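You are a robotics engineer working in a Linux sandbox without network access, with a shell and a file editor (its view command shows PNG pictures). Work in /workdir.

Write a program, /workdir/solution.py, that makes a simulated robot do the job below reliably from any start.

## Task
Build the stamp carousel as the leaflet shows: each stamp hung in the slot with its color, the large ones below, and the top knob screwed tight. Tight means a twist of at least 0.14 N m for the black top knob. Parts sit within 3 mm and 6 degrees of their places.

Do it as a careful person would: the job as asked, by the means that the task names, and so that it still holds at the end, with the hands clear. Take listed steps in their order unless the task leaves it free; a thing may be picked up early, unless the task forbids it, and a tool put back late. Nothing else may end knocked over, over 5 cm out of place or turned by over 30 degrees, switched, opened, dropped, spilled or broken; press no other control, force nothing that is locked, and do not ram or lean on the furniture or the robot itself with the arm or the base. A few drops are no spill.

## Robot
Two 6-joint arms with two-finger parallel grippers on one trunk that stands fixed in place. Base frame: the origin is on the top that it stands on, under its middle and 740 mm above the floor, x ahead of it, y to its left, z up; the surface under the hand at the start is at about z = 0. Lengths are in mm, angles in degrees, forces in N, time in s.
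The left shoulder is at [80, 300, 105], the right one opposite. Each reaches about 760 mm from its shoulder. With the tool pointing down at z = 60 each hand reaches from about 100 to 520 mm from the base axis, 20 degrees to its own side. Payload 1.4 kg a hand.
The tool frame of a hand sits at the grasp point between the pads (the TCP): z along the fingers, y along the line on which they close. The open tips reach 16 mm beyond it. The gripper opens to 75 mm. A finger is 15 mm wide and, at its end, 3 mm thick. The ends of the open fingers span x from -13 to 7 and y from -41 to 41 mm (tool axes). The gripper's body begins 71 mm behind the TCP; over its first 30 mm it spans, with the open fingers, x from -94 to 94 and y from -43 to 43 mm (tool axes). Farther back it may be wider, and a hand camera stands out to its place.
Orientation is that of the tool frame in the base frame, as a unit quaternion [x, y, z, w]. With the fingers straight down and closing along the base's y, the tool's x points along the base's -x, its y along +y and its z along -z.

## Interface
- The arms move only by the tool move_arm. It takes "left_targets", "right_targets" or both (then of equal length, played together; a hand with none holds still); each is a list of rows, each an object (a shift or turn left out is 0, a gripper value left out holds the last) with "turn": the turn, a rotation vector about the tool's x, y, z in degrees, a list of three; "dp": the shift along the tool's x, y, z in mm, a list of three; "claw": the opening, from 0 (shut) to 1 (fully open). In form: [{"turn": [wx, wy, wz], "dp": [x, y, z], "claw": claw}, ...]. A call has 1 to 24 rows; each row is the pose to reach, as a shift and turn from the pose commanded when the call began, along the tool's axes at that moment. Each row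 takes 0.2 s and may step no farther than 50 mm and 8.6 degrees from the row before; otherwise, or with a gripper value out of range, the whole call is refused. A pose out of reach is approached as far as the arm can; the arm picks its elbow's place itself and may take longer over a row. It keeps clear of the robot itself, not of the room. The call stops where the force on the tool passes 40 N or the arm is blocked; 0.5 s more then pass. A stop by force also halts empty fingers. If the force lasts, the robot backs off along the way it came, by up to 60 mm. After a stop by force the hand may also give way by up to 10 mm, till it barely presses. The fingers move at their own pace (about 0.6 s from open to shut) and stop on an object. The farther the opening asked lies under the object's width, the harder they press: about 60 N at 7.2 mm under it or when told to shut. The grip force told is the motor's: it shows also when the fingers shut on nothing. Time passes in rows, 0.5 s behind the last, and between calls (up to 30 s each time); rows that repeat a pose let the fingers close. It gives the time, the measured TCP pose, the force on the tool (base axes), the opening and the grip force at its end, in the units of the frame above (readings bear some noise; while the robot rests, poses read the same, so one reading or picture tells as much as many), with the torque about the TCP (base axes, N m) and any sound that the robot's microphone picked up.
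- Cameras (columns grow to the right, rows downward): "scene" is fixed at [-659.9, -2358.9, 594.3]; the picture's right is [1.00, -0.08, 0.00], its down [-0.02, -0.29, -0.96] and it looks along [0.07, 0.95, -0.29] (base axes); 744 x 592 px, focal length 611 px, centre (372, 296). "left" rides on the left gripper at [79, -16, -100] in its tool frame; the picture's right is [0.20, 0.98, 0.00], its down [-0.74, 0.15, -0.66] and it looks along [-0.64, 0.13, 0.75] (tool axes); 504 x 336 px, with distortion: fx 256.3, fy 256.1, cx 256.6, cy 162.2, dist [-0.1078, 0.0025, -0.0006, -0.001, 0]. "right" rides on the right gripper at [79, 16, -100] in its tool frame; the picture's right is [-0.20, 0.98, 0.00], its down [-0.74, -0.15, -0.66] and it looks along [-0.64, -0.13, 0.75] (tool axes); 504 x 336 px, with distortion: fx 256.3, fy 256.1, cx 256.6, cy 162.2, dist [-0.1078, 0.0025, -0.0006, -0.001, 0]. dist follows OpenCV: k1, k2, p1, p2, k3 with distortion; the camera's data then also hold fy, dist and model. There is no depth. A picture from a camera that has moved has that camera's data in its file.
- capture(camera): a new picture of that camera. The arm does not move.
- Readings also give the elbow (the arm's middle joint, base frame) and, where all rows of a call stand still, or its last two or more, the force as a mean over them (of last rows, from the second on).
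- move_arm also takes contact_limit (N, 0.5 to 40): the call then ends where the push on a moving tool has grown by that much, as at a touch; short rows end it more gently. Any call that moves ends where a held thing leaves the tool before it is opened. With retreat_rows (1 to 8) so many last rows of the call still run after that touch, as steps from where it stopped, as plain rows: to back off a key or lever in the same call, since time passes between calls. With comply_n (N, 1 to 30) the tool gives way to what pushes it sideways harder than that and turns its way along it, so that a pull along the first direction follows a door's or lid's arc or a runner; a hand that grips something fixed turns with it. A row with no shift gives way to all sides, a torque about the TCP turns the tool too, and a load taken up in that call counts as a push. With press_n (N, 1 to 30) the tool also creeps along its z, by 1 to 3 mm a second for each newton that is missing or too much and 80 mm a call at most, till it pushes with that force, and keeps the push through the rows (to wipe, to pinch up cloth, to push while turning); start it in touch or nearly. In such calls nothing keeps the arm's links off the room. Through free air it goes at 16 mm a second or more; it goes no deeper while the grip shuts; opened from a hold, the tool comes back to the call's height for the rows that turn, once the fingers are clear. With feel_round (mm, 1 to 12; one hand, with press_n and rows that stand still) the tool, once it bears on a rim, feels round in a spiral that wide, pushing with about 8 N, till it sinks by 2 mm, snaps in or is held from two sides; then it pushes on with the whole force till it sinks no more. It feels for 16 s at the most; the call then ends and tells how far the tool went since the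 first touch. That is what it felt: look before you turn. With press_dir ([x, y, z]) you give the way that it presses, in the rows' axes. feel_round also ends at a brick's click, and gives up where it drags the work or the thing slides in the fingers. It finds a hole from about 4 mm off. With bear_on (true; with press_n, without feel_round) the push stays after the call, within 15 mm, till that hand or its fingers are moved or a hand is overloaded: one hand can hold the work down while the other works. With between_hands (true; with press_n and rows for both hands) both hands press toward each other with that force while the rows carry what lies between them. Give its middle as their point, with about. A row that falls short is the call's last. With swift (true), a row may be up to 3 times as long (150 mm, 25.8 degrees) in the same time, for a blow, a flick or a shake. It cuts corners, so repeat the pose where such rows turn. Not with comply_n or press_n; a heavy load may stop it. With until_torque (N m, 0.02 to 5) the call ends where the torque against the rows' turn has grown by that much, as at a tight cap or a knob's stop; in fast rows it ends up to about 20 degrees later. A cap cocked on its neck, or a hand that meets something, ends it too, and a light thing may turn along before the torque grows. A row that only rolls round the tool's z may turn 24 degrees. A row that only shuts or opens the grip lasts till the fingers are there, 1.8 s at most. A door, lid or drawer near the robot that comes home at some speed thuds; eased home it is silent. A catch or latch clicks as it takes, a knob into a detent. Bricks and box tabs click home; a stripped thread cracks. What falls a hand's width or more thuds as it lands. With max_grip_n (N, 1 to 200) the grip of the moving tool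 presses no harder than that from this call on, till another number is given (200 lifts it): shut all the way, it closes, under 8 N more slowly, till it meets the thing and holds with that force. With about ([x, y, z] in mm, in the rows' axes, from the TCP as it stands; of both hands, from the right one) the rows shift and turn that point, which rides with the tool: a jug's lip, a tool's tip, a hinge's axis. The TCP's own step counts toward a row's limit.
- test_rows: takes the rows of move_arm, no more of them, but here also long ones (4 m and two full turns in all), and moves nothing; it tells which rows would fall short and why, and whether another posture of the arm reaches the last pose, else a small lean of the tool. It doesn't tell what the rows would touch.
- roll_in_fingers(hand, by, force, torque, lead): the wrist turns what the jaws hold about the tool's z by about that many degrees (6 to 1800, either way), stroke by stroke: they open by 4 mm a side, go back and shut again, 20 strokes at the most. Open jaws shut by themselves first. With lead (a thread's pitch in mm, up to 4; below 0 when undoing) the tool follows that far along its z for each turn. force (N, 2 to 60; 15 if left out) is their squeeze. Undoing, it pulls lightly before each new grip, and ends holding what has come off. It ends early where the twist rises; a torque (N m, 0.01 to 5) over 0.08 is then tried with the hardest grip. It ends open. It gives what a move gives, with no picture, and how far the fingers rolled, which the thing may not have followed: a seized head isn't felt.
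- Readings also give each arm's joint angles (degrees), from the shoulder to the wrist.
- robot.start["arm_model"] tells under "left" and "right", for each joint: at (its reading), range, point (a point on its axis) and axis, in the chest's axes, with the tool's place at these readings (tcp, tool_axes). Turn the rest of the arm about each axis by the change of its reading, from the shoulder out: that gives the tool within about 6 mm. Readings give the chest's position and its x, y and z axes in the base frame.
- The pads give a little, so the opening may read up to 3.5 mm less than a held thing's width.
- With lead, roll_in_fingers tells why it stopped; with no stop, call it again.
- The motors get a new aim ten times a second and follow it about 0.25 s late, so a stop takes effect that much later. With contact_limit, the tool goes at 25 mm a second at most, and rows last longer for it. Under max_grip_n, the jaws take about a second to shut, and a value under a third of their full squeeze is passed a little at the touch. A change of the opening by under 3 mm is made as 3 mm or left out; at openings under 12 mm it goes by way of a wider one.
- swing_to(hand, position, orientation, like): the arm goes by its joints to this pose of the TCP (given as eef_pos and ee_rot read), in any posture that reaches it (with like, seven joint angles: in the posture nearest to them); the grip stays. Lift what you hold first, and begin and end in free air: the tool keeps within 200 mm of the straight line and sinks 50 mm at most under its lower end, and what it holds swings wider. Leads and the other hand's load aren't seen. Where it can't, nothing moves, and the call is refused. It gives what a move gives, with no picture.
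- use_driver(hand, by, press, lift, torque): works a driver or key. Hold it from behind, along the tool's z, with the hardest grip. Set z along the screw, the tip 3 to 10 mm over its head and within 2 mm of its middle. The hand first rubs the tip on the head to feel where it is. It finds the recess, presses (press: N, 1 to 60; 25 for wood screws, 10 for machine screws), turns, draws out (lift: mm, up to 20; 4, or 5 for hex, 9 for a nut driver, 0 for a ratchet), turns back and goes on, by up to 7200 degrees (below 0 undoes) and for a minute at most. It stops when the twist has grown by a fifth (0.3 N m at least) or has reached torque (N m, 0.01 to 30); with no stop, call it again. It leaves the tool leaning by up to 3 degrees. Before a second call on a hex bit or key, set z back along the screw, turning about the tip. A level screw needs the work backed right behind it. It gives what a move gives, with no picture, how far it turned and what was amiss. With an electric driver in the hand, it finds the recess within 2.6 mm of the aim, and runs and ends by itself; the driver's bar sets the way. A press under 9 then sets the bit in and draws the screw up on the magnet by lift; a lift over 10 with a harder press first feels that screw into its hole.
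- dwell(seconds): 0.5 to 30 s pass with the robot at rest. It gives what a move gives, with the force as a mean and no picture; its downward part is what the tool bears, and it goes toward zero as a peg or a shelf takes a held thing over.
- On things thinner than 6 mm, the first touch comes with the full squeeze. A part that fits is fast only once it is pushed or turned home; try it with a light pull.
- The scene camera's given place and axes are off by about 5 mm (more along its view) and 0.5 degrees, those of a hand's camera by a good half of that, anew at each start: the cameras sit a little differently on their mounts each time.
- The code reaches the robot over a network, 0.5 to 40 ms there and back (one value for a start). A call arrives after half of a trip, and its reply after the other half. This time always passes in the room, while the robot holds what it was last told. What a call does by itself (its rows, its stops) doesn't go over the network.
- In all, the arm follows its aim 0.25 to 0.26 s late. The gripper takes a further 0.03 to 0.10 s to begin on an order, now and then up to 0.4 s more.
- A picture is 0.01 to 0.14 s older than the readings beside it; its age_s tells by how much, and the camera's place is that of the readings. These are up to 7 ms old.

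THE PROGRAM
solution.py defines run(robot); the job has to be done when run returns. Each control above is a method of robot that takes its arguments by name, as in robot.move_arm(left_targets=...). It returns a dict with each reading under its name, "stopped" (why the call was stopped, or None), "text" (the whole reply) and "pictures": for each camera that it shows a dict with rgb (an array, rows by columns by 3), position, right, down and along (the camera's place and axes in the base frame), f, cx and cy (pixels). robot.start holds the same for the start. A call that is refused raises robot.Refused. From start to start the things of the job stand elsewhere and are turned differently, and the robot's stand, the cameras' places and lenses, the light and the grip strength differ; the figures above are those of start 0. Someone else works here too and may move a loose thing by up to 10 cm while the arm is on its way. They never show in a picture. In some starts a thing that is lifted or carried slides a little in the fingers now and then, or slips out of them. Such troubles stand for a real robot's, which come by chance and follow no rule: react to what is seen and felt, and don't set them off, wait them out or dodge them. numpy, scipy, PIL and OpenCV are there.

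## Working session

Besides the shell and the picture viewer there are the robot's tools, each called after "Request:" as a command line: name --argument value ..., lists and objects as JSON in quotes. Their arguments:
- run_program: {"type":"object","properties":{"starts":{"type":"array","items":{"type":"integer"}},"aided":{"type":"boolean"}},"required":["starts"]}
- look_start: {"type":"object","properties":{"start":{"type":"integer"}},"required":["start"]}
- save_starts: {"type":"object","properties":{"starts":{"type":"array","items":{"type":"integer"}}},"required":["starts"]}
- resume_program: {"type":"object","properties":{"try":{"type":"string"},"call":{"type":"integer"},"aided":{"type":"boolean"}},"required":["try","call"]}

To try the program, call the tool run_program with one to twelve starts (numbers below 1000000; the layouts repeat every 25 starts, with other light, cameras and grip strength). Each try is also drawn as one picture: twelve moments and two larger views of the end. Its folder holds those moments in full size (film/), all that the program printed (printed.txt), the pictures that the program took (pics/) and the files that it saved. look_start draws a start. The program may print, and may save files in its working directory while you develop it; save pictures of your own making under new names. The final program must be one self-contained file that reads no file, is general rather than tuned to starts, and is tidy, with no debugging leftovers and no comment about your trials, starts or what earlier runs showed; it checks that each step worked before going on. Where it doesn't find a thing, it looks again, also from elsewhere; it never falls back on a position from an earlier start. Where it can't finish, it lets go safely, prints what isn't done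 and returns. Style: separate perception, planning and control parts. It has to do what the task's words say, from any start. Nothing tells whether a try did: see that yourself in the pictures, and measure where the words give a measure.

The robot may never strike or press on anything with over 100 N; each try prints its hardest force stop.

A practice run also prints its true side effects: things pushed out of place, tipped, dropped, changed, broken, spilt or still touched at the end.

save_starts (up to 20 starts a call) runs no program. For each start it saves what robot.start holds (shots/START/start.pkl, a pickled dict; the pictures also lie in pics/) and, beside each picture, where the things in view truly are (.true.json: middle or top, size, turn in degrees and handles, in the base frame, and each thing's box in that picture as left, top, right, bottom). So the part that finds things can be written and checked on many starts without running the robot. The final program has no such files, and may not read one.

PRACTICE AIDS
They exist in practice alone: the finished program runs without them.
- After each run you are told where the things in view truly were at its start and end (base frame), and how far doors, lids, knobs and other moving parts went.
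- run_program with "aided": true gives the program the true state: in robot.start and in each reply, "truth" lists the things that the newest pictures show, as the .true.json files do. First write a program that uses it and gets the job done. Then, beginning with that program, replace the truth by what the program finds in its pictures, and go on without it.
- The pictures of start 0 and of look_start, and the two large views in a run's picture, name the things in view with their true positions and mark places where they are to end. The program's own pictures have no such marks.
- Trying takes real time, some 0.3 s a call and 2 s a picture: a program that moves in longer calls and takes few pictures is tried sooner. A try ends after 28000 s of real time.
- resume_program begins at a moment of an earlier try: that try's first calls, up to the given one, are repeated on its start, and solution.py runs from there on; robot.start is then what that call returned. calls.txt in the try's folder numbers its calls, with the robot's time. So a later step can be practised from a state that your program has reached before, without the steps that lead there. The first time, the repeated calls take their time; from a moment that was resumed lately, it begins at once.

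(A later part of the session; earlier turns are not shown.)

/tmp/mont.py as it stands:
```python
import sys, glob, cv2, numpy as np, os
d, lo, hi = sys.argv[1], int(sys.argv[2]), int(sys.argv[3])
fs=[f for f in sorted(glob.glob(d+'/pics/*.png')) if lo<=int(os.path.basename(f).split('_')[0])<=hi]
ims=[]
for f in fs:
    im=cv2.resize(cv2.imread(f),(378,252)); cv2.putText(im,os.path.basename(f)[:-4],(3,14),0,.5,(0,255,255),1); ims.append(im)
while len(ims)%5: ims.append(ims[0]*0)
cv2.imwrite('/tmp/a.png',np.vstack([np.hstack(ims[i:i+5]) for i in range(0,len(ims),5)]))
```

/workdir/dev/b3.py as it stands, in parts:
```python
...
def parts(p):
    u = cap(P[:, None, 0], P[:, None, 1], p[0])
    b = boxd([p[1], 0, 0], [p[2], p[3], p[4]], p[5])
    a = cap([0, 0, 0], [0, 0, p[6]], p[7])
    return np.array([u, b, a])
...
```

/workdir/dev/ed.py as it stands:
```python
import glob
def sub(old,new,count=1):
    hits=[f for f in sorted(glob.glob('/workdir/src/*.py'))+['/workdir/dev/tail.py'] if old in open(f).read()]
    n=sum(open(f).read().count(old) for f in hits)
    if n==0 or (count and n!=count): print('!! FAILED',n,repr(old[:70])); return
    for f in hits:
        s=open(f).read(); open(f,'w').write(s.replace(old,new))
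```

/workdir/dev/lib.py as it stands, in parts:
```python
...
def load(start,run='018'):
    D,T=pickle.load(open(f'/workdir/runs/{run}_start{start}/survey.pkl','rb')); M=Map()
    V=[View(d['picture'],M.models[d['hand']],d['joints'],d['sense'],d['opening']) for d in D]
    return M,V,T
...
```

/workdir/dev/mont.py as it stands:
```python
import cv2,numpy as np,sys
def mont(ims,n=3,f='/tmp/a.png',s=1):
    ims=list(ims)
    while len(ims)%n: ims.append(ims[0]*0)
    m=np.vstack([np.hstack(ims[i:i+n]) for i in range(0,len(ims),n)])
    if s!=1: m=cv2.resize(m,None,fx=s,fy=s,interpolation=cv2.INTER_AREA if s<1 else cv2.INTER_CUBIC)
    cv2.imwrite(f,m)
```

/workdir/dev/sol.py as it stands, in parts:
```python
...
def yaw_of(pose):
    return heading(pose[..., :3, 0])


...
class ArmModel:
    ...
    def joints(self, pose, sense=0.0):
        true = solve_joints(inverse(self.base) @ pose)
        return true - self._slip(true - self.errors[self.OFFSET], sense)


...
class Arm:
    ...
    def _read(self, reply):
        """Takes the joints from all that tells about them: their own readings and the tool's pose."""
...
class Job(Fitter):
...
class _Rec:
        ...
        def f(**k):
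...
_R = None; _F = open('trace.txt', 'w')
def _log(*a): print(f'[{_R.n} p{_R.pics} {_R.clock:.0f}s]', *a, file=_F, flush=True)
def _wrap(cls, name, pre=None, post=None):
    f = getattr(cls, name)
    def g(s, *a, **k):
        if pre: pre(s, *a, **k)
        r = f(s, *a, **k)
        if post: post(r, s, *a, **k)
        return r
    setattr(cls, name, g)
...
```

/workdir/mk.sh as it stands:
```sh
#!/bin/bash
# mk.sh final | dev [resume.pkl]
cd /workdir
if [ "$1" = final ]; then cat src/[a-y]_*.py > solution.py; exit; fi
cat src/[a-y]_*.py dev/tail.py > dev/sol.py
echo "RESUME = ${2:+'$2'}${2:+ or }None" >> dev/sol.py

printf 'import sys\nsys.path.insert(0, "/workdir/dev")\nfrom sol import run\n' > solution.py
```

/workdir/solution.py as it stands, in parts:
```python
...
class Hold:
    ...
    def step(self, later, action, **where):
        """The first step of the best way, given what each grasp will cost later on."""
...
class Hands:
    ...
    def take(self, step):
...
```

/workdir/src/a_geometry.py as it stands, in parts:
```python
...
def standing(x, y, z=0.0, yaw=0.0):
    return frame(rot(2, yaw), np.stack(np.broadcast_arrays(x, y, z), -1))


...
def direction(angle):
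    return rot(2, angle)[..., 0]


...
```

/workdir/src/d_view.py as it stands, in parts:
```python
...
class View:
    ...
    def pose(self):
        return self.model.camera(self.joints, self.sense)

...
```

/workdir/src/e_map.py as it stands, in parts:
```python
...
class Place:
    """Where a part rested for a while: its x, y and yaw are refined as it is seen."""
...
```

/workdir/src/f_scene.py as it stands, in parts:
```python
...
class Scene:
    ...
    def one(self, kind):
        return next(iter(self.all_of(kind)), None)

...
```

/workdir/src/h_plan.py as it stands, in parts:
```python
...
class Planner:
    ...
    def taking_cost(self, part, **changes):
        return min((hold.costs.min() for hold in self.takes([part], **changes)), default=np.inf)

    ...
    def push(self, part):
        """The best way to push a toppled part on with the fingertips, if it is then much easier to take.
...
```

```bash
cd /workdir && cat src/g_space.py; cat src/c_parts.py | sed -n 1,172p; cat src/e_map.py | head -10; grep -n "class Part" -A75 src/f_scene.py | head -130
```

```text
# ======================================================================================
# Planning: free space, routes and places to look from
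# ======================================================================================

def balls(points, radius):
    return np.concatenate([points, np.broadcast_to(radius, points.shape[:-1])[..., None]], -1)


def hand_balls(hand, opening):
    """The fingers, gripper and camera as balls (x, y, z, radius) in the tool's frame."""
    pieces = [balls(box(np.linspace(-83, -3, 6), np.linspace(-40, 40, 6), [-73]), 12),
              balls(box((-69, -44, -19), (-26, 0, 26), [-102]), 27),
              balls(np.array([[22, 0, -116], [42, -5, -116], [62, -10, -116]]) * [1, SIDES[hand], 1], 14),
              balls(np.array([[87, -17 * SIDES[hand], -110]]), 27)]
    for z in (14.5, 9, 2, -7, -18, -31, -45, -54):
        back, radius = np.interp(z, FINGER[:, 0], FINGER[:, 1]), np.interp(z, FINGER[:, 0], FINGER[:, 2]) / 2
        x = np.linspace(back + radius, FINGER_EDGE - radius, int((FINGER_EDGE - back) / (6 + radius)) + 1)
        pieces.append(balls(box(x, np.array([-1, 1]) * (opening / 2 + radius), [z]), radius))
    return np.concatenate(pieces)


def arm_balls(points):
    """Balls along the arm from the middle of the upper arm to the wrist's motor."""
    places = np.r_[0.5, 0.75, np.linspace(1, 2, 7), 2.5, 3, 4]
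    return balls(np.maximum(1 - abs(places[:, None] - np.arange(5)), 0) @ points, 46)


def own_room(joints, hand):
    """The room between a hand and the base plates and upper arms, its own and the parked arm's.
    The robot stops the hand well short of them, at a room of about 7. The wrist also has to stay
    ahead of the axis on which the arm swivels, as the robot cannot steer it over that."""
    spheres = np.array([(-52, 0, -66, 57.5), (74, -19 * SIDES[hand], -119.5, 24), (-4.5, 42, -71, 12.5),
                        (-4.5, -42, -71, 12.5), (-2, 15, 0, 15), (-2, -15, 0, 15)])
    points, tools = links(joints)
    centres = apply(tools, spheres[:, :3])
    other = OTHER[hand]
    plate, across, room = box([2], (-77, 77), [45]), (arm_base(other) - arm_base(hand))[:3, 3], []
    for start, end, radius in ((*plate, 37.5), (points[:, None, 0], points[:, None, 1], 46),
                               (*plate + across, 42), (*links(parked(other))[0][:2] + across, 51)):
        share = np.clip(np.sum((centres - start) * (end - start), -1) / np.sum((end - start) ** 2, -1), 0, 1)
        room.append(np.linalg.norm(centres - start - share[..., None] * (end - start), axis=-1) - spheres[:, 3] - radius)
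    return np.minimum(7 + np.min(room, (0, 2)) / 2, np.sum(points[:, 3] * direction(joints[:, 0]), -1) - 30)


def crowding(joints, hand):
    """For each sequence of settings of the joints: a cost that grows with the risk that the robot stops the hand."""
    rooms = np.nan_to_num(own_room(joints.reshape(-1, 6), hand)).reshape(joints.shape[:-1])
    return np.maximum(10 - rooms.min(-1), 0) ** 2 / 4


@dataclass
class Bench:
    """The bounds of the work: its sides, the leaflets that lean back from a line in front and end
    on the left, and the edge beyond which other work lies flat on the table to the right."""
    sides: tuple
    front: float = 540.0
    leaflets_end: float = np.inf
    other_work: float = -np.inf

    def room(self, x, y, z):
        ahead = np.maximum(0.88 * (self.front + 0.5 * z - x), y - self.leaflets_end)
        beside = np.minimum(y - self.sides[0], self.sides[1] - y)
        return np.minimum(np.minimum(ahead, beside), np.maximum(y - self.other_work, z - 32))


class Space:
    """What an arm has to keep clear of: upright columns, the robot's body, the bench's bounds and a floor."""

    FAR, TIP_GRACE = 30.0, 11.0

    def __init__(self, model, columns, bench, floor=0.0):
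        self.model, self.bench, self.floor = model, bench, floor
        self.columns = np.array(columns, np.float32)

    def around(self, spheres):
        """The clearance, up to FAR, of each set of balls in a stack."""
        x, y, z, radius = np.moveaxis(spheres.astype(np.float32), -1, 0)
        free = np.minimum((np.minimum(self.bench.room(x, y, z), body_room(x, y, z)) - radius).min(-1), self.FAR)
        low = np.stack([(axis - radius).min(-1) for axis in (x, y, z)], -1)[:, None] - self.FAR
        high = np.stack([(axis + radius).max(-1) for axis in (x, y, z)], -1)[:, None] + self.FAR
        cx, cy, size, bottom, top = self.columns.T
        close = np.all((low < np.c_[cx + size, cy + size, top]) & (high > np.c_[cx - size, cy - size, bottom]), -1)
        for index in np.flatnonzero(close.any(0)):
            near = close[:, index]
            beside = np.hypot(x[near] - cx[index], y[near] - cy[index]) - size[index]
            beyond = np.maximum(bottom[index] - z[near], z[near] - top[index])
            distance = np.hypot(np.maximum(beside, 0), np.maximum(beyond, 0))
            distance += np.minimum(np.maximum(beside, beyond), 0) - radius[near]
            free[near] = np.minimum(free[near], distance.min(-1))
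        return free

    def rooms(self, joints, opening, load=None):
        """For each setting of the joints: the room around the arm and the points that it carries,
        and their height. The fingertips count as higher than they are, as they have to reach down."""
        free, height = np.full((2, len(joints)), -99.0)
        local = hand_balls(self.model.hand, opening)
        valid = np.flatnonzero(joint_room(joints) > 0.5)
        for some in np.split(valid, np.arange(500, len(valid), 500)) if len(valid) else ():
            points, tools = self.model.links(joints[some])
            hand = balls(apply(tools, local[:, :3]), local[:, 3])
            height[some] = np.min(hand[..., 2] - local[:, 3] + self.TIP_GRACE * (local[:, 2] > -10), -1)
            free[some] = np.min([self.around(hand), self.around(arm_balls(points)),
                                 own_room(joints[some], self.model.hand)], 0)
            if load is not None:
                carried = apply(tools, load)
                height[some] = np.minimum(height[some], carried[..., 2].min(-1))
                free[some] = np.minimum(free[some], self.around(balls(carried, 0)))
        return free, height

    def clearance(self, joints, opening):
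        free, height = self.rooms(joints, opening)
        return np.minimum(free, height - self.floor)

    def costs(self, tools, opening):
        """For each sequence of tool poses: how awkward it is, and infinity where it is not possible."""
        joints = self.model.joints(tools)
        room = joint_ease(joints).min(-1)
        free = np.zeros(room.shape)
        free[room > 3] = self.clearance(joints[room > 3].reshape(-1, 6), opening).reshape(-1, tools.shape[-3]).min(1)
        costs = 7 * np.clip(1 - room / 15, 0, 1) ** 4 + 4 * np.clip(1 - free / 14, 0, 1) ** 2
        costs += np.sum((abs(joints[..., 4:]).max(-2) / [80, 160]) ** 2, -1)
        costs[free > 3] += crowding(joints[free > 3], self.model.hand)
        return np.where(free > 3, costs, np.inf)


def joint_ease(joints):
    """The joints' room to their limits, where a stretched elbow counts as a limit too."""
    return np.minimum(joint_room(joints), np.nan_to_num((joints[..., 2] - FOREARM_BEND) ** 2 / 60, nan=-90))


def joint_line(start, goal):
    return np.linspace(start, goal, int(abs(goal - start) @ JOINT_LEVERS / 22) + 2)


def find_route(space, start, goal, opening, load=None, margin=22.0):
    """A clear path of the joints, or None. Trees grow from both ends, mostly upward, until they meet."""
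    tightest, lowest = space.rooms(np.array([start, goal]), opening, load)
    places = links(np.array([start, goal]))[1][:, :3, 3]

    def farthest(a, b):
        """How far the line from a to b is clear. Near the ends, room and height need only grow."""
        line = joint_line(a, b)[1:]
        away = np.linalg.norm(links(line)[1][:, None, :3, 3] - places, axis=2)
        free, height = space.rooms(line, opening, load)
        clear = ((free >= np.minimum(margin, (tightest - 1.5 + 0.15 * away).min(1)))
                 & (height >= np.minimum(space.floor + margin, (lowest - 3 + 0.2 * away).min(1))))
        return b if clear.all() else line[clear.argmin() - 2] if clear.argmin() > 1 else None

    def grow(branches, target):
        branch = min(branches, key=lambda branch: np.linalg.norm((branch[-1] - target) * JOINT_LEVERS))
        tip = farthest(branch[-1], target)
        if tip is not None:
            branches.append(branch + [tip])
        return tip

    def shortened(stops):
        stops = [a + (b - a) * share for a, b in zip(stops, stops[1:]) for share in (0, 0.33, 0.67)] + [goal]
        path, at = [start], 0
        while at < len(stops) - 1:
            at = next((to for to in range(len(stops) - 1, at, -1) if farthest(stops[at], stops[to]) is stops[to]), at + 1)
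            path.extend(joint_line(path[-1], stops[at])[1:])
        return np.array(path[1:])

    chance, trees = np.random.default_rng(0), ([[start]], [[goal]])
    if farthest(start, goal) is goal:
        return joint_line(start, goal)[1:]
    for attempt in range(200):
        side = attempt % 2
        target = trees[side][chance.integers(len(trees[side]))][-1] + chance.uniform(8, 40) * chance.normal(
            [0, -0.7, -0.2, -0.3, 0, 0], [0.6, 0.6, 0.7, 0.6, 0.3, 0.4])
        tip = grow(trees[side], np.clip(target, JOINT_LOW + 4, JOINT_HIGH - 4))
        if tip is not None and grow(trees[1 - side], tip) is tip:
            return shortened(trees[0][-1] + trees[1][-1][-2::-1])
    return None


def high_lookouts():
    """Settings of the joints that hold the hand above the tallest thing of the kit."""
    ahead = solve_joints(np.array([tool_pose((reach, 0, 265), 0, tilt)
                                   for reach, tilt in ((230, 29), (310, 29), (390, 33), (470, 47))]))
    turns = [(swivel, 0, 0, 0, sway, roll) for swivel in range(-90, 91, 15) for sway in (-25, 0, 25)
             for roll in (-110, -60, 0, 60, 110)]
    return (ahead[:, None] + np.array(turns)).reshape(-1, 6)


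def choose_lookouts(space, view, points, need, most):
    """Lookouts that together show each point as often as is needed, and the need that is left."""
    settings = high_lookouts()
    settings = settings[space.clearance(settings, SHUT) > 22]
    quality = sight_quality(view, space.model.camera(settings), points)
    chosen = []
    while len(chosen) < most and len(settings):
        gains = np.minimum(quality, need).sum(1)
        best = gains.argmax()
        if gains[best] < 0.015 * len(points):
            break
        chosen.append(settings[best])
        need = np.maximum(need - quality[best], 0)
        quality[abs(settings - settings[best]).max(1) < 28] = 0
    return sorted(chosen, key=lambda joints: (joints[5], joints[0])), need


# ======================================================================================
# The kit. A part's frame is on its axis, in its underside, with z up.
# ======================================================================================

@dataclass
class Solid:
    """A convex piece of a part. One without paint only hides what is behind it."""
    points: np.ndarray
    paint: str

    def may_hide(self, other, eye):
        """Pieces are stacked along z, so the one on the eye's side of their border is in front."""
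        low, high = self.points[:, 2].min(), self.points[:, 2].max()
        if low >= other.points[:, 2].max() - 0.01:
            return eye[2] > low
        return high <= other.points[:, 2].min() + 0.01 and eye[2] < high


@dataclass
class Mark:
    """An edge on a face: its points, the way out of its paint and the way the face looks."""
    points: np.ndarray
    outward: np.ndarray
    facing: np.ndarray
    paint: str


@dataclass
class Shape:
    """What can be seen of a part, the middle of its most striking piece, and what else is in the way."""
    solids: list
    marks: list
    middle: float
    discs: list = field(default_factory=list)

    @property
    def bulk(self):
        return [solid.points for solid in self.solids] + self.discs

    @property
    def points(self):
        return np.concatenate(self.bulk)

    def cloud(self):
        """Points all through the part, near enough together to stand for it in tests of room."""
        points = np.concatenate([(share * hull[:, None] + (1 - share) * hull).reshape(-1, 3)
                                 for share in (1, 0.75, 0.5) for hull in self.bulk])
        return points[np.unique(points // max(9, self.radius / 5), axis=0, return_index=True)[1]]

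    @property
    def radius(self):
        return np.linalg.norm(self.points[:, :2], axis=1).max()


def turned(paint, *rings, count=32):
    """A convex solid of revolution through the (radius, z) rings."""
    return Solid(np.concatenate([circle(radius, z, count) for radius, z in rings]), paint)


def ring(paint, radius, z, count=16, centre=(0.0, 0.0)):
    return Mark(circle(radius, z, count, centre), circle(1, 0, count), np.tile(UP, (count, 1)), paint)


def face_mark(paint, points, outward, facing):
    return Mark(points, *(np.tile(np.array(way, float), (len(points), 1)) for way in (outward, facing)), paint)


NECK, RUBBER_TOP, BLOCK_TOP, FLARE_TOP = 4.2, 3.0, 15.15, 21.0
BORE, PLATE_TOP, HUB_RADIUS, HUB_TOP = 4.5, 4.0, 12.0, 30.0
SLOT_HALF_WIDTH, SLOT_DEPTH, SEAT_INSET, DOT_RADIUS, DOT_INSET = 5.25, 23.25, 18.0, 8.5, 40.5
FOOT_RADIUS, FOOT_TOP, POST_RADIUS, POST_TOP, KNOB_START, PITCH = 60.0, 18.0, 4.0, 208.0, 204.0, 1.25


def stamp_shape(half_length, half_width, head_radius, head_bottom, close=False):
    """A stamp with its label toward -y. Only close pictures tell the rubber and the label from the block."""
    def slab(paint, inset, *heights):
        return Solid(box(np.array([-1, 1]) * (half_length - 0.6 * inset), np.array([-1, 1]) * (half_width - inset),
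                         heights), paint)

    top, end, face = head_bottom + 18.8, half_length - 1.65, [-half_width]
    handle = [turned("handle", (7.35, BLOCK_TOP), (NECK, FLARE_TOP)),
              turned("handle", (NECK, FLARE_TOP), (NECK, head_bottom)),
              turned("handle", (head_radius, head_bottom), (head_radius, top - 5.2),
                     (0.78 * head_radius, top - 1.7), (0.65 * head_radius, top))]
    if not close:
        return Shape([slab("wood", 0, 0, BLOCK_TOP)] + handle, [], head_bottom + 8)
    along, upward = np.linspace(1.3 - end, end - 1.3, int(half_length)), np.linspace(5.5, 11, 5)
    label = [face_mark("label", points, outward, (0, -1, 0)) for points, outward in (
        (box(along, face, [13.0]), UP), (box(along, face, [3.9]), -UP),
        (box([end], face, upward), (1, 0, 0)), (box([-end], face, upward), (-1, 0, 0)))]
    return Shape([slab("rubber", 0.7, 0, RUBBER_TOP), slab("wood", 0, RUBBER_TOP, BLOCK_TOP)] + handle, label,
                 head_bottom + 8)


def wheel_shape(radius, slots):
    marks = [ring("bore", BORE, HUB_TOP), ring("plate", HUB_RADIUS, HUB_TOP, 24)]
    rim = direction(np.linspace(9, 360 / slots - 9, 12))
    flank = np.linspace(radius - SLOT_DEPTH + 5, radius - 7, 5)
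    edges = np.concatenate([rim * radius, box(flank, [-SLOT_HALF_WIDTH], [0]), box(flank, [SLOT_HALF_WIDTH], [0]),
                            box([radius - SLOT_DEPTH], (-1.5, 0, 1.5), [0])]) + PLATE_TOP * UP
    outward = np.concatenate([rim, [[0, 1, 0]] * 5, [[0, -1, 0]] * 5, [[1, 0, 0]] * 3])
    for turn in rot(2, np.arange(slots) * 360 / slots):
        marks.append(ring("dot", DOT_RADIUS, PLATE_TOP, 16, turn[:2, 0] * (radius - DOT_INSET)))
        marks.append(Mark(edges @ turn.T, outward @ turn.T, np.tile(UP, (len(edges), 1)), "plate"))
    plate = turned("", (radius, 0), (radius, PLATE_TOP), (0.7 * radius, 0), (0.4 * radius, 0)).points
    return Shape([turned("", (HUB_RADIUS, PLATE_TOP), (HUB_RADIUS, HUB_TOP - 0.1))], marks, PLATE_TOP, [plate])


def tube_shape(paint, radius, height):
    return Shape([turned(paint, (radius, 0), (radius, height))], [ring("bore", BORE, height)], 0.6 * height)


STAMPS = {"large stamp": (18.5, 10.15, 11.2, 43.7), "small stamp": (12.1, 8.1, 9.25, 37.7)}
WHEELS = {"large wheel": (88.0, 8), "small wheel": (70.0, 6)}
SHAPES = {**{kind: stamp_shape(*sizes) for kind, sizes in STAMPS.items()},
          **{kind: wheel_shape(*sizes) for kind, sizes in WHEELS.items()},
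          "long sleeve": tube_shape("walnut", 11, 65), "short sleeve": tube_shape("walnut", 11, 45),
          "collar": tube_shape("brass", 14, 8),
          "knob": Shape([turned("black", (9, 0), (9, 15)), turned("black", (15, 15), (15, 26.3), (11.4, 29.3))], [], 22),
          "foot": Shape([turned("iron", (FOOT_RADIUS, 0), (FOOT_RADIUS, 8.4), (54, 10), (12, FOOT_TOP), count=64)],
                        [], 8, [turned("", (POST_RADIUS, FOOT_TOP), (POST_RADIUS, POST_TOP)).points])}
CLOSE_SHAPES = {**SHAPES, **{kind: stamp_shape(*sizes, close=True) for kind, sizes in STAMPS.items()}}
COLORS = {"red": (178, 50, 43), "orange": (211, 110, 36), "yellow": (211, 175, 41), "green": (67, 139, 65),
          "blue": (56, 84, 182), "teal": (50, 165, 160), "purple": (112, 66, 158), "pink": (229, 146, 177),
          "black": (40, 40, 40)}
LARGE_COLORS = ("red", "orange", "yellow", "green", "blue", "teal", "purple", "pink")
SMALL_COLORS = ("red", "orange", "yellow", "green", "blue", "black")
PALETTES = {"large stamp": LARGE_COLORS, "large wheel": LARGE_COLORS,
            "small stamp": SMALL_COLORS, "small wheel": SMALL_COLORS}
COUNTS = {kind: len(PALETTES[kind]) if kind in STAMPS else 1 for kind in SHAPES}
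# How far to the left of the post the neighbouring work ends.
OTHER_WORK = -378.0
# The leaflet: what goes on the post, in order, at which height, and which stamps a wheel carries.
SEATS = {"long sleeve": 18.0, "large wheel": 83.0, "short sleeve": 113.0, "small wheel": 158.0,
         "collar": 188.0, "knob": 196.0}
CARRIES = {"large wheel": "large stamp", "small wheel": "small stamp"}


def toppled(kind, spin, balance):
    """A part on its side with its middle over the origin: turned by spin about its axis, then tipped
    until the point of its axis at the height balance is as low as it gets."""
    shape = SHAPES[kind]
    poses = frame(rot(1, np.arange(60, 120, 0.5)) @ rot(2, spin)) @ standing(0, 0, -shape.middle)
    poses = shifted(poses, -apply(poses, shape.points)[..., 2].min(1)[:, None] * UP)
    return poses[np.argmin(apply(poses, [balance * UP])[:, 0, 2])]


LYING = {**{kind: [toppled(kind, spin, 24) for spin in (0, 90)] for kind in STAMPS},
         **{kind: [toppled(kind, 0, 24)] for kind in ("long sleeve", "short sleeve")},
         "collar": [frame(rot(1, 90), (-SHAPES["collar"].middle, 0, SHAPES["collar"].radius))],
         "knob": [toppled("knob", 0, balance) for balance in (10, 20)] + [frame(rot(1, 180), 29.3 * UP)]}


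def rests_of(kind):
    """The ways in which a part can rest on the table, the two upright ones first."""
    return [rest @ turn for rest in [np.eye(4), *LYING.get(kind, ())] for turn in standing(0, 0, 0, [0, 180])]


def slot_pose(wheel, angle, out=0.0, up=0.0):
    """A stamp in the frame of a wheel of this kind: in the slot at that angle, its label outward."""
    radius, head_bottom = WHEELS[wheel][0], STAMPS[CARRIES[wheel]][3]
    return standing(0, 0, 0, angle) @ standing(radius - SEAT_INSET + out, 0, PLATE_TOP - head_bottom + up, 90)


def hung_shape(wheel, out=0.0, up=0.0):
    """A stamp at its slot, with the plate that hides some of it."""
    stamp = CLOSE_SHAPES[CARRIES[wheel]]
    plate = Solid(apply(inverse(slot_pose(wheel, 0, out, up)), SHAPES[wheel].discs[0]), "")
    return Shape(stamp.solids + [plate], stamp.marks, stamp.middle)


# ======================================================================================
# Perception: one map of the table and the errors of both arms, from all that was seen
# ======================================================================================

class Place:
    """Where a part rested for a while: its x, y and yaw are refined as it is seen."""

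    def __init__(self, pose, rest=np.eye(4)):
7:class Part:
8-    """A part of the kit. label is the log odds that a stamp's label is on its -y side."""
9-
10-    def __init__(self, kind, place):
11-        self.kind, self.shape, self.place = kind, SHAPES[kind], place
12-        self.color, self.dots, self.label = None, None, 0.0
13-        self.fitted, self.tight, self.lost, self.abandoned = kind == "foot", False, False, False
14-        self.inspected, self.reseated, self.taken = 0, 0, []
15-
16-    def __str__(self):
17-        return self.kind.replace(" ", f" {self.color} ") if self.color else self.kind
18-
19-    @property
20-    def pose(self):
21-        return self.place.pose
22-
23-    @property
24-    def centre(self):
25-        return apply(self.pose, [self.shape.middle * UP])[0]
26-
27-    @property
28-    def hulls(self):
29-        pose = self.pose
30-        return [apply(pose, points) for points in self.shape.bulk]
31-
32-    @property
33-    def resting(self):
34-        return isinstance(self.place, Place) and not self.lost
35-
36-    @property
37-    def lying(self):
38-        return self.resting and lean_of(self.pose) > 45
39-
40-    @property
41-    def askew(self):
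42-        """Whether a held part is not square to the jaws. It is then only laid down again."""
43-        return abs(self.place.offset[1, 2]) > 0.15
44-
45-    @property
46-    def reversed(self):
47-        """Whether a stamp was seen hanging with its label toward the post."""
48-        return self.label < -1.5
49-
50-    def distance(self, points):
51-        """How far the points are beside the part, seen from above."""
52-        x, y, radius = column(np.concatenate(self.hulls))[:3]
53-        return np.linalg.norm(points[..., :2] - [x, y], axis=-1) - radius
54-
55-    def may_show(self, views, point, tolerance):
56-        """Whether the pictures have a stamp's color at this point; other parts are not told by color."""
57-        color = median_color([patch_color(view, point + circle(4, count=6)) for view in views])
58-        return not self.color or color_distances([color], [self.color])[0, 0] < tolerance
59-
60-    def note_label(self, evidence):
61-        """Adds evidence, and turns the stamp's frame round if the label is on the other side.
62-        Poor pictures share their errors, so that many of them count for less than a clear one."""
63-        self.label = np.cbrt(self.label ** 3 + evidence ** 3)
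64-        if self.label < 0:
65-            self.label, half_turn = -self.label, standing(0, 0, 0, 180)
66-            if isinstance(self.place, Place):
67-                self.place.rest = self.place.rest @ half_turn
68-            else:
69-                self.place.offset = self.place.offset @ half_turn
70-
71-
72-class Scene:
73-    """The parts that were found. Its pose is that of the post, on which the carousel is built."""
74-
75-    TABLE = (-30, 620)
76-
77-    def __init__(self):
78-        self.map, self.parts = Map(), []
79-
80-    def all_of(self, kind):
81-        return [part for part in self.parts if part.kind == kind]
82-
```

```bash
cd /workdir && grep -n "TAKE.*collar\|TAKE.*knob" runs/078_start824/trace.txt runs/084_start*/trace.txt | cut -c1-170; ls runs/078_start824/st | sort -n | tail -8 | tr '\n' ' '
cat > dev/q1.py <<'E'
from lib import *
import time
def state(run,name):
    L=[l for l in open(f'/workdir/runs/{run}/trace.txt') if 'TAKE' in l and name in l][-1]
    n=int(L.split()[0][1:]); ns=sorted(int(f[:-4]) for f in os.listdir(f'/workdir/runs/{run}/st')); n=max(x for x in ns if x<=n)
    job=pickle.load(open(f'/workdir/runs/{run}/st/{n}.pkl','rb')); job.planner.__dict__.setdefault('wanted',None); job.planner.shunned=[]
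    return job,n
if __name__=='__main__':
    job,n=state('078_start824','collar'); sc,P=job.scene,job.planner; c=sc.one('collar'); print(n,sc.pose[:3,3],c.pose[:3,3],P.hands)
    for r in (80,91,100,110,125):
        for a in (-69,-120,180,120,69,0):
            c.place=Place(standing(*(sc.pose[:3,3]+r*direction(a))[:2],0)); t=time.time()
            tc=P.taking_cost(c); s=P.push(c) if tc>8 else None
            print(r,a,round(tc,1),s and (s.hand,round(float(s.cost),1),(s.pose-c.pose)[:2,3].round()),round(time.time()-t,1),flush=True)
E
cd dev && timeout 250 python3 q1.py
```

```text
runs/078_start824/trace.txt:405:[638 p168 1262s] TAKE left collar cost 0.2 tilt 33 way 0 ang 0.0 [295.9 179.9   0. ]
runs/078_start824/trace.txt:417:[659 p173 1301s] TAKE left knob cost 1.6 tilt 46 way 0 ang 0.0 [202.9 304.4   0. ]
runs/084_start822/trace.txt:372:[592 p148 1162s] TAKE left collar cost 0.8 tilt 33 way 0 ang 0.0 [261.  -42.3   0. ]
runs/084_start822/trace.txt:384:[615 p153 1204s] TAKE left knob cost 4.8 tilt 0 way 0 ang 0.0 [128.6 424.    0. ]
runs/084_start822/trace.txt:392:[635 p157 1242s] TAKE left knob cost 0.2 tilt 40 way 0 ang 0.0 [139.7  -3.3   0. ]
runs/084_start854/trace.txt:390:[674 p165 1355s] TAKE right collar cost 0.5 tilt 25 way 0 ang 0.0 [ 472.9 -103.     0. ]
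runs/084_start854/trace.txt:402:[696 p170 1394s] TAKE right knob cost 1.7 tilt 40 way 0 ang 0.0 [110.2 -43.9   0. ]
runs/084_start855/trace.txt:403:[666 p166 1296s] TAKE right collar cost 0.2 tilt 40 way 0 ang 0.0 [ 459.9 -119.2    0. ]
runs/084_start855/trace.txt:415:[687 p171 1334s] TAKE right knob cost 1.9 tilt 40 way 0 ang 0.0 [ 205.4 -370.1    0. ]
runs/084_start856/trace.txt:401:[697 p174 1382s] TAKE right collar cost 0.5 tilt 33 way 0 ang 0.0 [102.1  71.9   0. ]
runs/084_start856/trace.txt:420:[735 p181 1457s] TAKE right knob cost 1.5 tilt 40 way 0 ang 0.0 [ 336.2 -310.2    0. ]
runs/084_start859/trace.txt:417:[768 p175 1663s] TAKE left collar cost 0.6 tilt 25 way 0 ang 0.0 [148.5  -4.9   0. ]
runs/084_start861/trace.txt:20:[115 p35 252s] TAKE right collar cost 4.6 tilt 25 way 0 ang 0.0 [ 437.5 -133.4    0. ]
runs/084_start861/trace.txt:409:[695 p170 1390s] TAKE right collar cost 0.1 tilt 33 way 0 ang 0.0 [ 334.2 -368.6    0. ]
runs/084_start861/trace.txt:421:[717 p175 1430s] TAKE right knob cost 0.2 tilt 33 way 0 ang 0.0 [ 476.2 -276.4    0. ]
runs/084_start862/trace.txt:438:[753 p178 1531s] TAKE left collar cost 0.7 tilt 40 way 0 ang 0.0 [207.2 486.9   0. ]
runs/084_start862/trace.txt:442:[759 p179 1542s] TAKE left collar cost 0.4 tilt 25 way 0 ang 0.0 [212.7 477.2   0. ]
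runs/084_start862/trace.txt:454:[781 p184 1580s] TAKE left knob cost 1.8 tilt 46 way 0 ang 0.0 [431.  208.8   0. ]
runs/084_start864/trace.txt:27:[130 p41 296s] TAKE right knob cost 4.6 tilt 25 way 0 ang 0.0 [443.3  20.2   0. ]
runs/084_start864/trace.txt:469:[847 p199 1768s] TAKE right collar cost 0.2 tilt 33 way 0 ang 0.0 [ 251.2 -124.6    0. ]
runs/084_start864/trace.txt:483:[879 p206 1832s] TAKE right knob cost 0.2 tilt 33 way 0 ang 0.0 [138.8 -51.4   0. ]
runs/084_start867/trace.txt:403:[678 p172 1344s] TAKE right collar cost 0.2 tilt 40 way 0 ang 0.0 [246.7  81.9   0. ]
runs/084_start867/trace.txt:415:[701 p177 1384s] TAKE left knob cost 0.8 tilt 40 way 0 ang 0.0 [146.6 116.    0. ]
runs/084_start868/trace.txt:403:[672 p163 1338s] TAKE left collar cost 0.7 tilt 33 way 0 ang 0.0 [260.  287.9   0. ]
runs/084_start868/trace.txt:415:[695 p168 1380s] TAKE left knob cost 0.2 tilt 33 way 0 ang 0.0 [219.1 -68.5   0. ]
runs/084_start870/trace.txt:370:[625 p156 1216s] TAKE right collar cost 0.4 tilt 40 way 0 ang 0.0 [409.2 -76.7   0. ]
runs/084_start870/trace.txt:382:[650 p161 1260s] TAKE left knob cost 0.6 tilt 40 way 0 ang 0.0 [ 285.5 -137.3    0. ]
runs/084_start873/trace.txt:440:[756 p182 1541s] TAKE right collar cost 0.2 tilt 40 way 0 ang 0.0 [225.2 270.4   0. ]
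runs/084_start873/trace.txt:453:[784 p188 1597s] TAKE right knob cost 0.4 tilt 33 way 0 ang 0.0 [212.  86.   0.]
591.pkl 609.pkl 619.pkl 638.pkl 647.pkl 659.pkl 668.pkl 682.pkl 638 [327.68 338.71   0.  ] [295.91 179.9    0.  ] ['left', 'right']
80 -69 inf ('left', 1.8, array([-69., -40.])) 24.7
80 -120 inf ('right', 0.5, array([ 40., -69.])) 24.4
80 180 inf ('left', 1.0, array([-40.,  69.])) 16.4
80 120 inf ('left', 1.1, array([ 0., 80.])) 23.0
80 69 inf ('left', 2.9, array([80.,  0.])) 17.1
80 0 inf None 18.1
91 -69 inf ('left', -0.5, array([-69., -40.])) 30.3
91 -120 inf ('left', -1.4, array([ 40., -69.])) 27.0
91 180 inf ('left', 0.4, array([ 0., 80.])) 15.1
91 120 inf ('left', -0.8, array([40., 69.])) 24.8
91 69 4.4 None 0.1
91 0 inf ('left', 6.3, array([ 0., 80.])) 17.6
100 -69 4.0 None 0.1
100 -120 2.7 None 0.1
```

```bash
cd /workdir/dev && python3 - <<'E'
from ed import sub
sub("        if parts[0].lying and step.part in (None, parts[0]):\n", "        if step.cost == np.inf or (parts[0].lying and step.part is parts[0]):\n")
sub('"""The best way to push a toppled part on with the fingertips, if it is then much easier to take.', '"""The best way to push a part on with the fingertips, if it is then much easier to take.')
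sub('"""Sets the fingertips down behind a toppled part and pushes it on, each time in another way.', '"""Sets the fingertips down behind a part and pushes it on, each time in another way.')
E
cd .. && diff -r /tmp/src_086 src; ./mk.sh dev; cat solution.py; ls dev/UNTIL dev/EXP dev/DROP dev/VERBOSE 2>&1
```

```text
diff -r /tmp/src_086/h_plan.py src/h_plan.py
381c381
<         """The best way to push a toppled part on with the fingertips, if it is then much easier to take.
---
>         """The best way to push a part on with the fingertips, if it is then much easier to take.
diff -r /tmp/src_086/l_skills.py src/l_skills.py
168c168
<         """Sets the fingertips down behind a toppled part and pushes it on, each time in another way.
---
>         """Sets the fingertips down behind a part and pushes it on, each time in another way.
diff -r /tmp/src_086/m_job.py src/m_job.py
136c136
<         if parts[0].lying and step.part in (None, parts[0]):
---
>         if step.cost == np.inf or (parts[0].lying and step.part is parts[0]):
import sys
sys.path.insert(0, "/workdir/dev")
from sol import run
ls: cannot access 'dev/UNTIL': No such file or directory
ls: cannot access 'dev/EXP': No such file or directory
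ls: cannot access 'dev/DROP': No such file or directory
ls: cannot access 'dev/VERBOSE': No such file or directory
```

Request:
run_program --starts '[949]' --aided false

```text
start 949: the program ran to its end; ended at 1822 s after 912 calls; force stops 0; side effects: none; picture: runs/092_start949/film.png
truly, at the start (base frame, mm): long wooden sleeve middle [382.0, 246.0, 33.0], turned -86.0 degrees; large stamp wheel middle [394.0, 557.0, 15.0], turned -18.0 degrees; large red stamp middle [434.0, 393.0, 32.0], turned -128.0 degrees; large blue stamp middle [229.0, 484.0, 32.0], turned -66.0 degrees; large yellow stamp middle [470.0, 324.0, 32.0], turned 176.0 degrees; large purple stamp middle [420.0, 778.0, 32.0], turned 54.0 degrees; large green stamp middle [116.0, 714.0, 32.0], turned 110.0 degrees; large pink stamp middle [104.0, 488.0, 32.0], turned -68.0 degrees; large teal stamp middle [226.0, 540.0, 32.0], turned -162.0 degrees; large orange stamp middle [226.0, 693.0, 32.0], turned 104.0 degrees; short wooden sleeve middle [231.0, 139.0, 23.0], turned 125.0 degrees; small stamp wheel middle [433.0, 64.0, 15.0], turned -20.0 degrees; small black stamp middle [253.0, 84.0, 29.0], turned -24.0 degrees; small orange stamp middle [176.0, 114.0, 29.0], turned -105.0 degrees; small green stamp middle [216.0, 386.0, 29.0], turned -35.0 degrees; small red stamp middle [362.0, 199.0, 29.0], turned 129.0 degrees
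truly, at the end (base frame, mm): large stamp wheel middle [329.0, 343.0, 98.0], turned 57.0 degrees; large yellow stamp middle [271.0, 380.0, 75.0], turned -124.0 degrees; large purple stamp middle [262.0, 328.0, 75.0], turned -79.0 degrees; large green stamp middle [291.0, 286.0, 75.0], turned -33.0 degrees; large pink stamp middle [344.0, 275.0, 75.0], turned 12.0 degrees; large orange stamp middle [398.0, 358.0, 75.0], turned 101.0 degrees; short wooden sleeve middle [329.0, 344.0, 136.0], turned 105.0 degrees; small stamp wheel middle [329.0, 344.0, 173.0], turned -173.0 degrees; small black stamp middle [278.0, 338.0, 153.0], turned -82.0 degrees; small orange stamp middle [309.0, 297.0, 153.0], turned -21.0 degrees; small green stamp middle [361.0, 303.0, 153.0], turned 38.0 degrees; small red stamp middle [380.0, 351.0, 153.0], turned 96.0 degrees; small blue stamp middle [349.0, 390.0, 153.0], turned 160.0 degrees; small yellow stamp middle [298.0, 384.0, 153.0], turned -141.0 degrees; brass collar middle [329.0, 344.0, 192.0], turned -111.0 degrees; black top knob middle [329.0, 344.0, 212.0], turned -135.0 degrees
Trying again: stopped in row 6 (left hand): the held thing left the tool; the commanded pose is now the measured one.
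Trying again: stopped in row 6 (left hand): the held thing left the tool; the commanded pose is now the measured one.
Trying again: the large wheel is not where it was.
The carousel is built and its knob is tight.
calls 912 pics 207 clock 1822 real 810 cpu 87
```

```bash
cd /workdir && cat src/k_control.py | sed -n 1,110p; sed -n 10,40p src/e_map.py; sed -n 82,135p src/f_scene.py; grep -n "TAKE.*collar\|TAKE.*knob" runs/092_start949/trace.txt; ls runs/092_start949/st | sort -n | tail -8 | tr '\n' ' '
```

```text
# ======================================================================================
# Control: moving a soft arm precisely
# ======================================================================================

class Stopped(Trouble):
    """The robot ended a move before its last row."""


class Barred(Trouble):
    """The robot would not let the hand go there."""

    weight = 3


class Friction:
    """How far each joint trails its command, learned from the moves made."""

    USUAL = np.array([[0.42, 0.0, 0.0], [0.38, 0.15, -0.1], [0.45, 0.13, -0.25],
                      [0.95, 0.38, -0.05], [0.9, 0.8, 0.0], [0.7, 0.0, 0.0]])
    FIRMNESS = np.diag([2.0, 40.0, 3.0])
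    SOFTNESS = np.array([0.72, 0.72, 0.72, 5.7, 5.7, 5.7])

    def __init__(self):
        self.normal = np.tile(self.FIRMNESS, (6, 1, 1))
        self.moment = self.USUAL @ self.FIRMNESS
        self.terms = self.USUAL.copy()
        self.payload = 0.0

    def band(self, joints):
        """The middle and half the width of the range of commands at which a joint stays put."""
        sag = self.SOFTNESS * gravity_load(joints, 0, self.payload)
        return self.terms[:, 2] - sag, self.terms[:, 0] + self.terms[:, 1] * abs(gravity_load(joints))

    def learn(self, joints, short, sense):
        """Takes in by how much the joints that moved in this sense fell short."""
        causes = np.stack([sense, sense * abs(gravity_load(joints)), np.ones(6)], 1)
        causes *= ((sense != 0) & (abs(short) < 0.7))[:, None]
        self.normal += causes[:, :, None] * causes[:, None]
        self.moment += causes * (np.sum(causes * self.terms, 1) + short)[:, None]
        self.terms = np.linalg.solve(self.normal, self.moment[..., None])[..., 0]


def paced(path, speed, ease):
    """Rows along a path of joints, about speed mm each; with ease they die down at the end."""
    steps = np.maximum(np.linalg.norm(np.diff(links(path)[1][:, :3, 3], axis=0), axis=1),
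                       5 * abs(np.diff(path, axis=0)).max(1))
    length = np.r_[0, np.cumsum(steps + 1e-6)]
    places, step = [0.0], 0.0
    while places[-1] < length[-1]:
        left = length[-1] - places[-1]
        step = min(speed, step + 14, 0.42 * left + 0.25 if ease else 0.6 * left + 5)
        places.append(places[-1] + step)
    return np.stack([np.interp(places[1:], length, joint) for joint in path.T], 1)


class Arm:
    """One arm: its readings, its model and the moves that it can make."""

    ROWS, ROW_SHIFT, ROW_TURN = 24, 48.0, 8.3

    def __init__(self, robot, hand, model):
        self.robot, self.hand, self.model = robot, hand, model
        self.friction = Friction()
        self.claw, self.sense = 1.0, np.zeros(6)
        self._read(robot.start)
        self.command = self.joints.copy()

    def _read(self, reply):
        """Takes the joints from all that tells about them: their own readings and the tool's pose."""
        angles, side = reply[f"{self.hand}_joint angles"], -SIDES[self.hand]
        joints = np.array([side * angles[0], angles[1], angles[3], angles[4], side * (angles[5] - 90),
                           side * angles[6]])
        told = frame(Rotation.from_quat(reply[f"{self.hand}_ee_rot"]).as_matrix(), reply[f"{self.hand}_eef_pos"])
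        misses = to_twist(inverse(arm_base(self.hand) @ links(joints + 0.01 * np.eye(7, 6, -1))[1]) @ told)
        slope = (misses[0] - misses[1:]).T / 0.01
        self.joints = joints + np.linalg.solve(slope.T @ slope + 2.5 * np.eye(6), slope.T @ misses[0])
        self.opening = reply[f"{self.hand}_width"]
        self.torque = reply[f"{self.hand}_wrist_torque"][2]

    @property
    def pose(self):
        return self.model.tool(self.joints, self.sense)

    @property
    def strain(self):
        """Each joint's push as a share of its friction: beyond 1, something holds it back."""
        middle, half = self.friction.band(self.joints)
        return (self.command - self.joints - middle) / half

    @property
    def behind(self):
        """A small level step against the way in which a push from below bends the soft wrist."""
        return self.pose[:3, :3] @ (TOOL_OFFSET + WRIST / 2 * UP) * [-0.01, -0.01, 0]

    def synchronize(self):
        """Makes the robot's commanded pose a known one, where the arm is."""
        self.command = np.clip(self.joints + self.friction.band(self.joints)[0], JOINT_LOW + 1, JOINT_HIGH - 1)
        pose = arm_base(self.hand) @ links(self.command)[1]
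        try:
            self._read(self.robot.swing_to(hand=self.hand, position=pose[:3, 3].tolist(),
                                           orientation=Rotation.from_matrix(pose[:3, :3]).as_quat().tolist()))
        except self.robot.Refused:
            self.command = self.joints.copy()

    def _rows(self, commands):
        steps = to_twist(inverse(links(self.command)[1]) @ links(commands)[1])
        return {f"{self.hand}_targets": [{"dp": step[:3].tolist(), "turn": step[3:].tolist(), "claw": self.claw}
                                         for step in steps]}
    def __init__(self, pose, rest=np.eye(4)):
        level = pose @ inverse(rest)
        self.values, self.rest = np.r_[level[:2, 3], yaw_of(level)], rest

    @property
    def pose(self):
        return standing(*self.values[:2], 0, self.values[2]) @ self.rest


class Attached:
    """Where a part is that rides on something else with a pose: a hand, the post or a wheel."""

    def __init__(self, base, offset):
        self.base, self.offset = base, offset

    @property
    def pose(self):
        return self.base.pose @ self.offset


class Sighting:
    """The fit of a part at a place in one picture."""

    FLOOR = np.diag(np.square([0.3, 0.3, 0.3, 0.12, 0.12, 0.12]))

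    def __init__(self, view, fit, place):
        self.model, self.joints, self.sense = view.model, view.joints, view.sense
        self.back, self.pull, self.place, self.rest = inverse(fit.pose), fit.pull, place, place.rest
        spread = np.linalg.inv(0.25 * fit.information + 1e-4 * np.eye(6)) + self.FLOOR
        self.scale = np.linalg.inv(np.linalg.cholesky(spread))


    def one(self, kind):
        return next(iter(self.all_of(kind)), None)

    def held_by(self, arm):
        return next((part for part in self.parts if getattr(part.place, "base", None) is arm), None)

    def missing(self):
        return [kind for kind, count in COUNTS.items() if len(self.all_of(kind)) < count]

    @property
    def pose(self):
        return standing(*self.one("foot").pose[:2, 3])

    def wheel_for(self, stamp):
        return next(self.one(wheel) for wheel in CARRIES if CARRIES[wheel] == stamp.kind)

    def seat_of(self, stamp, out=0.0, up=0.0):
        """The pose of a stamp in the slot of its color."""
        wheel = self.wheel_for(stamp)
        return wheel.pose @ slot_pose(wheel.kind, wheel.dots.index(stamp.color) * 360 / len(wheel.dots), out, up)

    def miss_of(self, stamp):
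        """The twist from its seat to a stamp, taken at its head: x runs along the rim, y toward the post."""
        head = standing(0, 0, STAMPS[stamp.kind][3])
        return to_twist(inverse(self.seat_of(stamp) @ head) @ stamp.pose @ head)

    def settle(self, part):
        """Notes where a part that leaves the fingers will come to rest."""
        pose = part.pose
        on_post = inverse(self.pose) @ pose
        if part.kind in SEATS and np.linalg.norm(on_post[:2, 3]) < 15 and pose[2, 3] < POST_TOP + 3:
            height = np.clip(pose[2, 3], SEATS["knob"], KNOB_START) if part.kind == "knob" else SEATS[part.kind]
            part.place = Attached(self, standing(0, 0, height, yaw_of(on_post)))
        elif part.kind in STAMPS and self.wheel_for(part).fitted and np.linalg.norm(self.miss_of(part)[:3]) < 18:
            part.place = Attached(self.wheel_for(part), inverse(self.wheel_for(part).pose) @ self.seat_of(part))
        else:
            rest = min(rests_of(part.kind), key=lambda rest: np.linalg.norm(rest[2, :3] - pose[2, :3]))
            part.place, part.lost = Place(pose, rest), pose[2, 3] > rest[2, 3] + 5

    def unblocked(self, view, pose, middle, ignore=()):
        """The view without the parts that may hide one at this pose."""
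        camera, hulls = view.pose, []
        reach = np.linalg.norm(pose[:2, 3] - camera[:2, 3])
        height = apply(pose, [middle * UP])[0, 2]
        for part in self.parts:
            if part not in ignore and not part.lost:
                nearer = np.linalg.norm(part.pose[:2, 3] - camera[:2, 3]) < reach - 5
                hulls += [hull for hull in part.hulls
                          if hull[:, 2].min() > height - 1.5 or (nearer and hull[:, 2].max() > pose[2, 3] + 6)]
        return view.without([apply(inverse(camera), hull) for hull in hulls])

    def view_of(self, view, part):
        return self.unblocked(view, part.pose, part.shape.middle, [part])
400:[661 p170 1317s] TAKE left collar cost 0.2 tilt 25 way 0 ang 0.0 [296.1 179.5   0. ]
412:[683 p175 1356s] TAKE left knob cost 1.6 tilt 46 way 0 ang 0.0 [203.  303.9   0. ]
617.pkl 634.pkl 644.pkl 661.pkl 671.pkl 683.pkl 692.pkl 706.pkl 
```

```bash
cd /workdir && cat > dev/EXP <<'E'
def _edit(job):
    sc = job.scene
    for a in job.arms.values():
        a._read(_R.start); a.command = a.joints.copy(); a.claw = a.opening / 75; a.sense = np.zeros(6)
    job.active = None
    _log('foot was', sc.pose[:3, 3])
    sc.one('foot').place = Place(standing(328, 338, 0, yaw_of(sc.one('foot').pose)))
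    for kind, d in (('large wheel', 9), ('small wheel', 50)):
        w = sc.one(kind); w.place.offset = standing(0, 0, 0, d) @ w.place.offset
    c = sc.one('collar'); c.place = Place(standing(350, 245, 0)); c.lost = True
    Job.look_along_rim = lambda s, k: None
_wrap(Job, 'build', _edit)
E
./mk.sh dev 092_start949/661; tail -1 dev/sol.py
```

```text
RESUME = '092_start949/661' or None
```

Request:
resume_program --try "091_start949" --call 782 --aided false

```text
start 949: the program ran to its end; ended at 2289 s after 277 calls; force stops 0; side effects: none; picture: runs/093_start949/film.png
truly, at the start (base frame, mm): long wooden sleeve middle [382.0, 246.0, 33.0], turned -86.0 degrees; large stamp wheel middle [394.0, 557.0, 15.0], turned -18.0 degrees; large red stamp middle [434.0, 393.0, 32.0], turned -128.0 degrees; large blue stamp middle [229.0, 484.0, 32.0], turned -66.0 degrees; large yellow stamp middle [470.0, 324.0, 32.0], turned 176.0 degrees; large purple stamp middle [420.0, 778.0, 32.0], turned 54.0 degrees; large green stamp middle [116.0, 714.0, 32.0], turned 110.0 degrees; large pink stamp middle [104.0, 488.0, 32.0], turned -68.0 degrees; large teal stamp middle [226.0, 540.0, 32.0], turned -162.0 degrees; large orange stamp middle [226.0, 693.0, 32.0], turned 104.0 degrees; short wooden sleeve middle [231.0, 139.0, 23.0], turned 125.0 degrees; small stamp wheel middle [433.0, 64.0, 15.0], turned -20.0 degrees; small black stamp middle [253.0, 84.0, 29.0], turned -24.0 degrees; small orange stamp middle [176.0, 114.0, 29.0], turned -105.0 degrees; small green stamp middle [216.0, 386.0, 29.0], turned -35.0 degrees; small red stamp middle [362.0, 199.0, 29.0], turned 129.0 degrees
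truly, at the end (base frame, mm): long wooden sleeve middle [333.0, 341.0, 51.0], turned -17.0 degrees; large stamp wheel middle [332.0, 341.0, 98.0], turned 64.0 degrees; large yellow stamp middle [270.0, 371.0, 75.0], turned -115.0 degrees; large purple stamp middle [267.0, 319.0, 75.0], turned -72.0 degrees; large green stamp middle [301.0, 279.0, 75.0], turned -25.0 degrees; large pink stamp middle [354.0, 275.0, 75.0], turned 19.0 degrees; small stamp wheel middle [332.0, 341.0, 173.0], turned -126.0 degrees; small black stamp middle [301.0, 299.0, 153.0], turned -36.0 degrees; small orange stamp middle [353.0, 293.0, 153.0], turned 23.0 degrees; small green stamp middle [383.0, 335.0, 153.0], turned 82.0 degrees; small blue stamp middle [312.0, 388.0, 153.0], turned -155.0 degrees; small yellow stamp middle [281.0, 346.0, 153.0], turned -95.0 degrees; brass collar middle [333.0, 341.0, 192.0], turned 39.0 degrees; black top knob middle [333.0, 341.0, 212.0], turned -133.0 degrees; carousel foot middle [333.0, 341.0, 104.0], turned -93.0 degrees; blue tab card middle [297.0, -268.0, 14.0], turned 0.0 degrees
The carousel is built and its knob is tight.
calls 938 pics 43 clock 2289 real 330 cpu 34
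```

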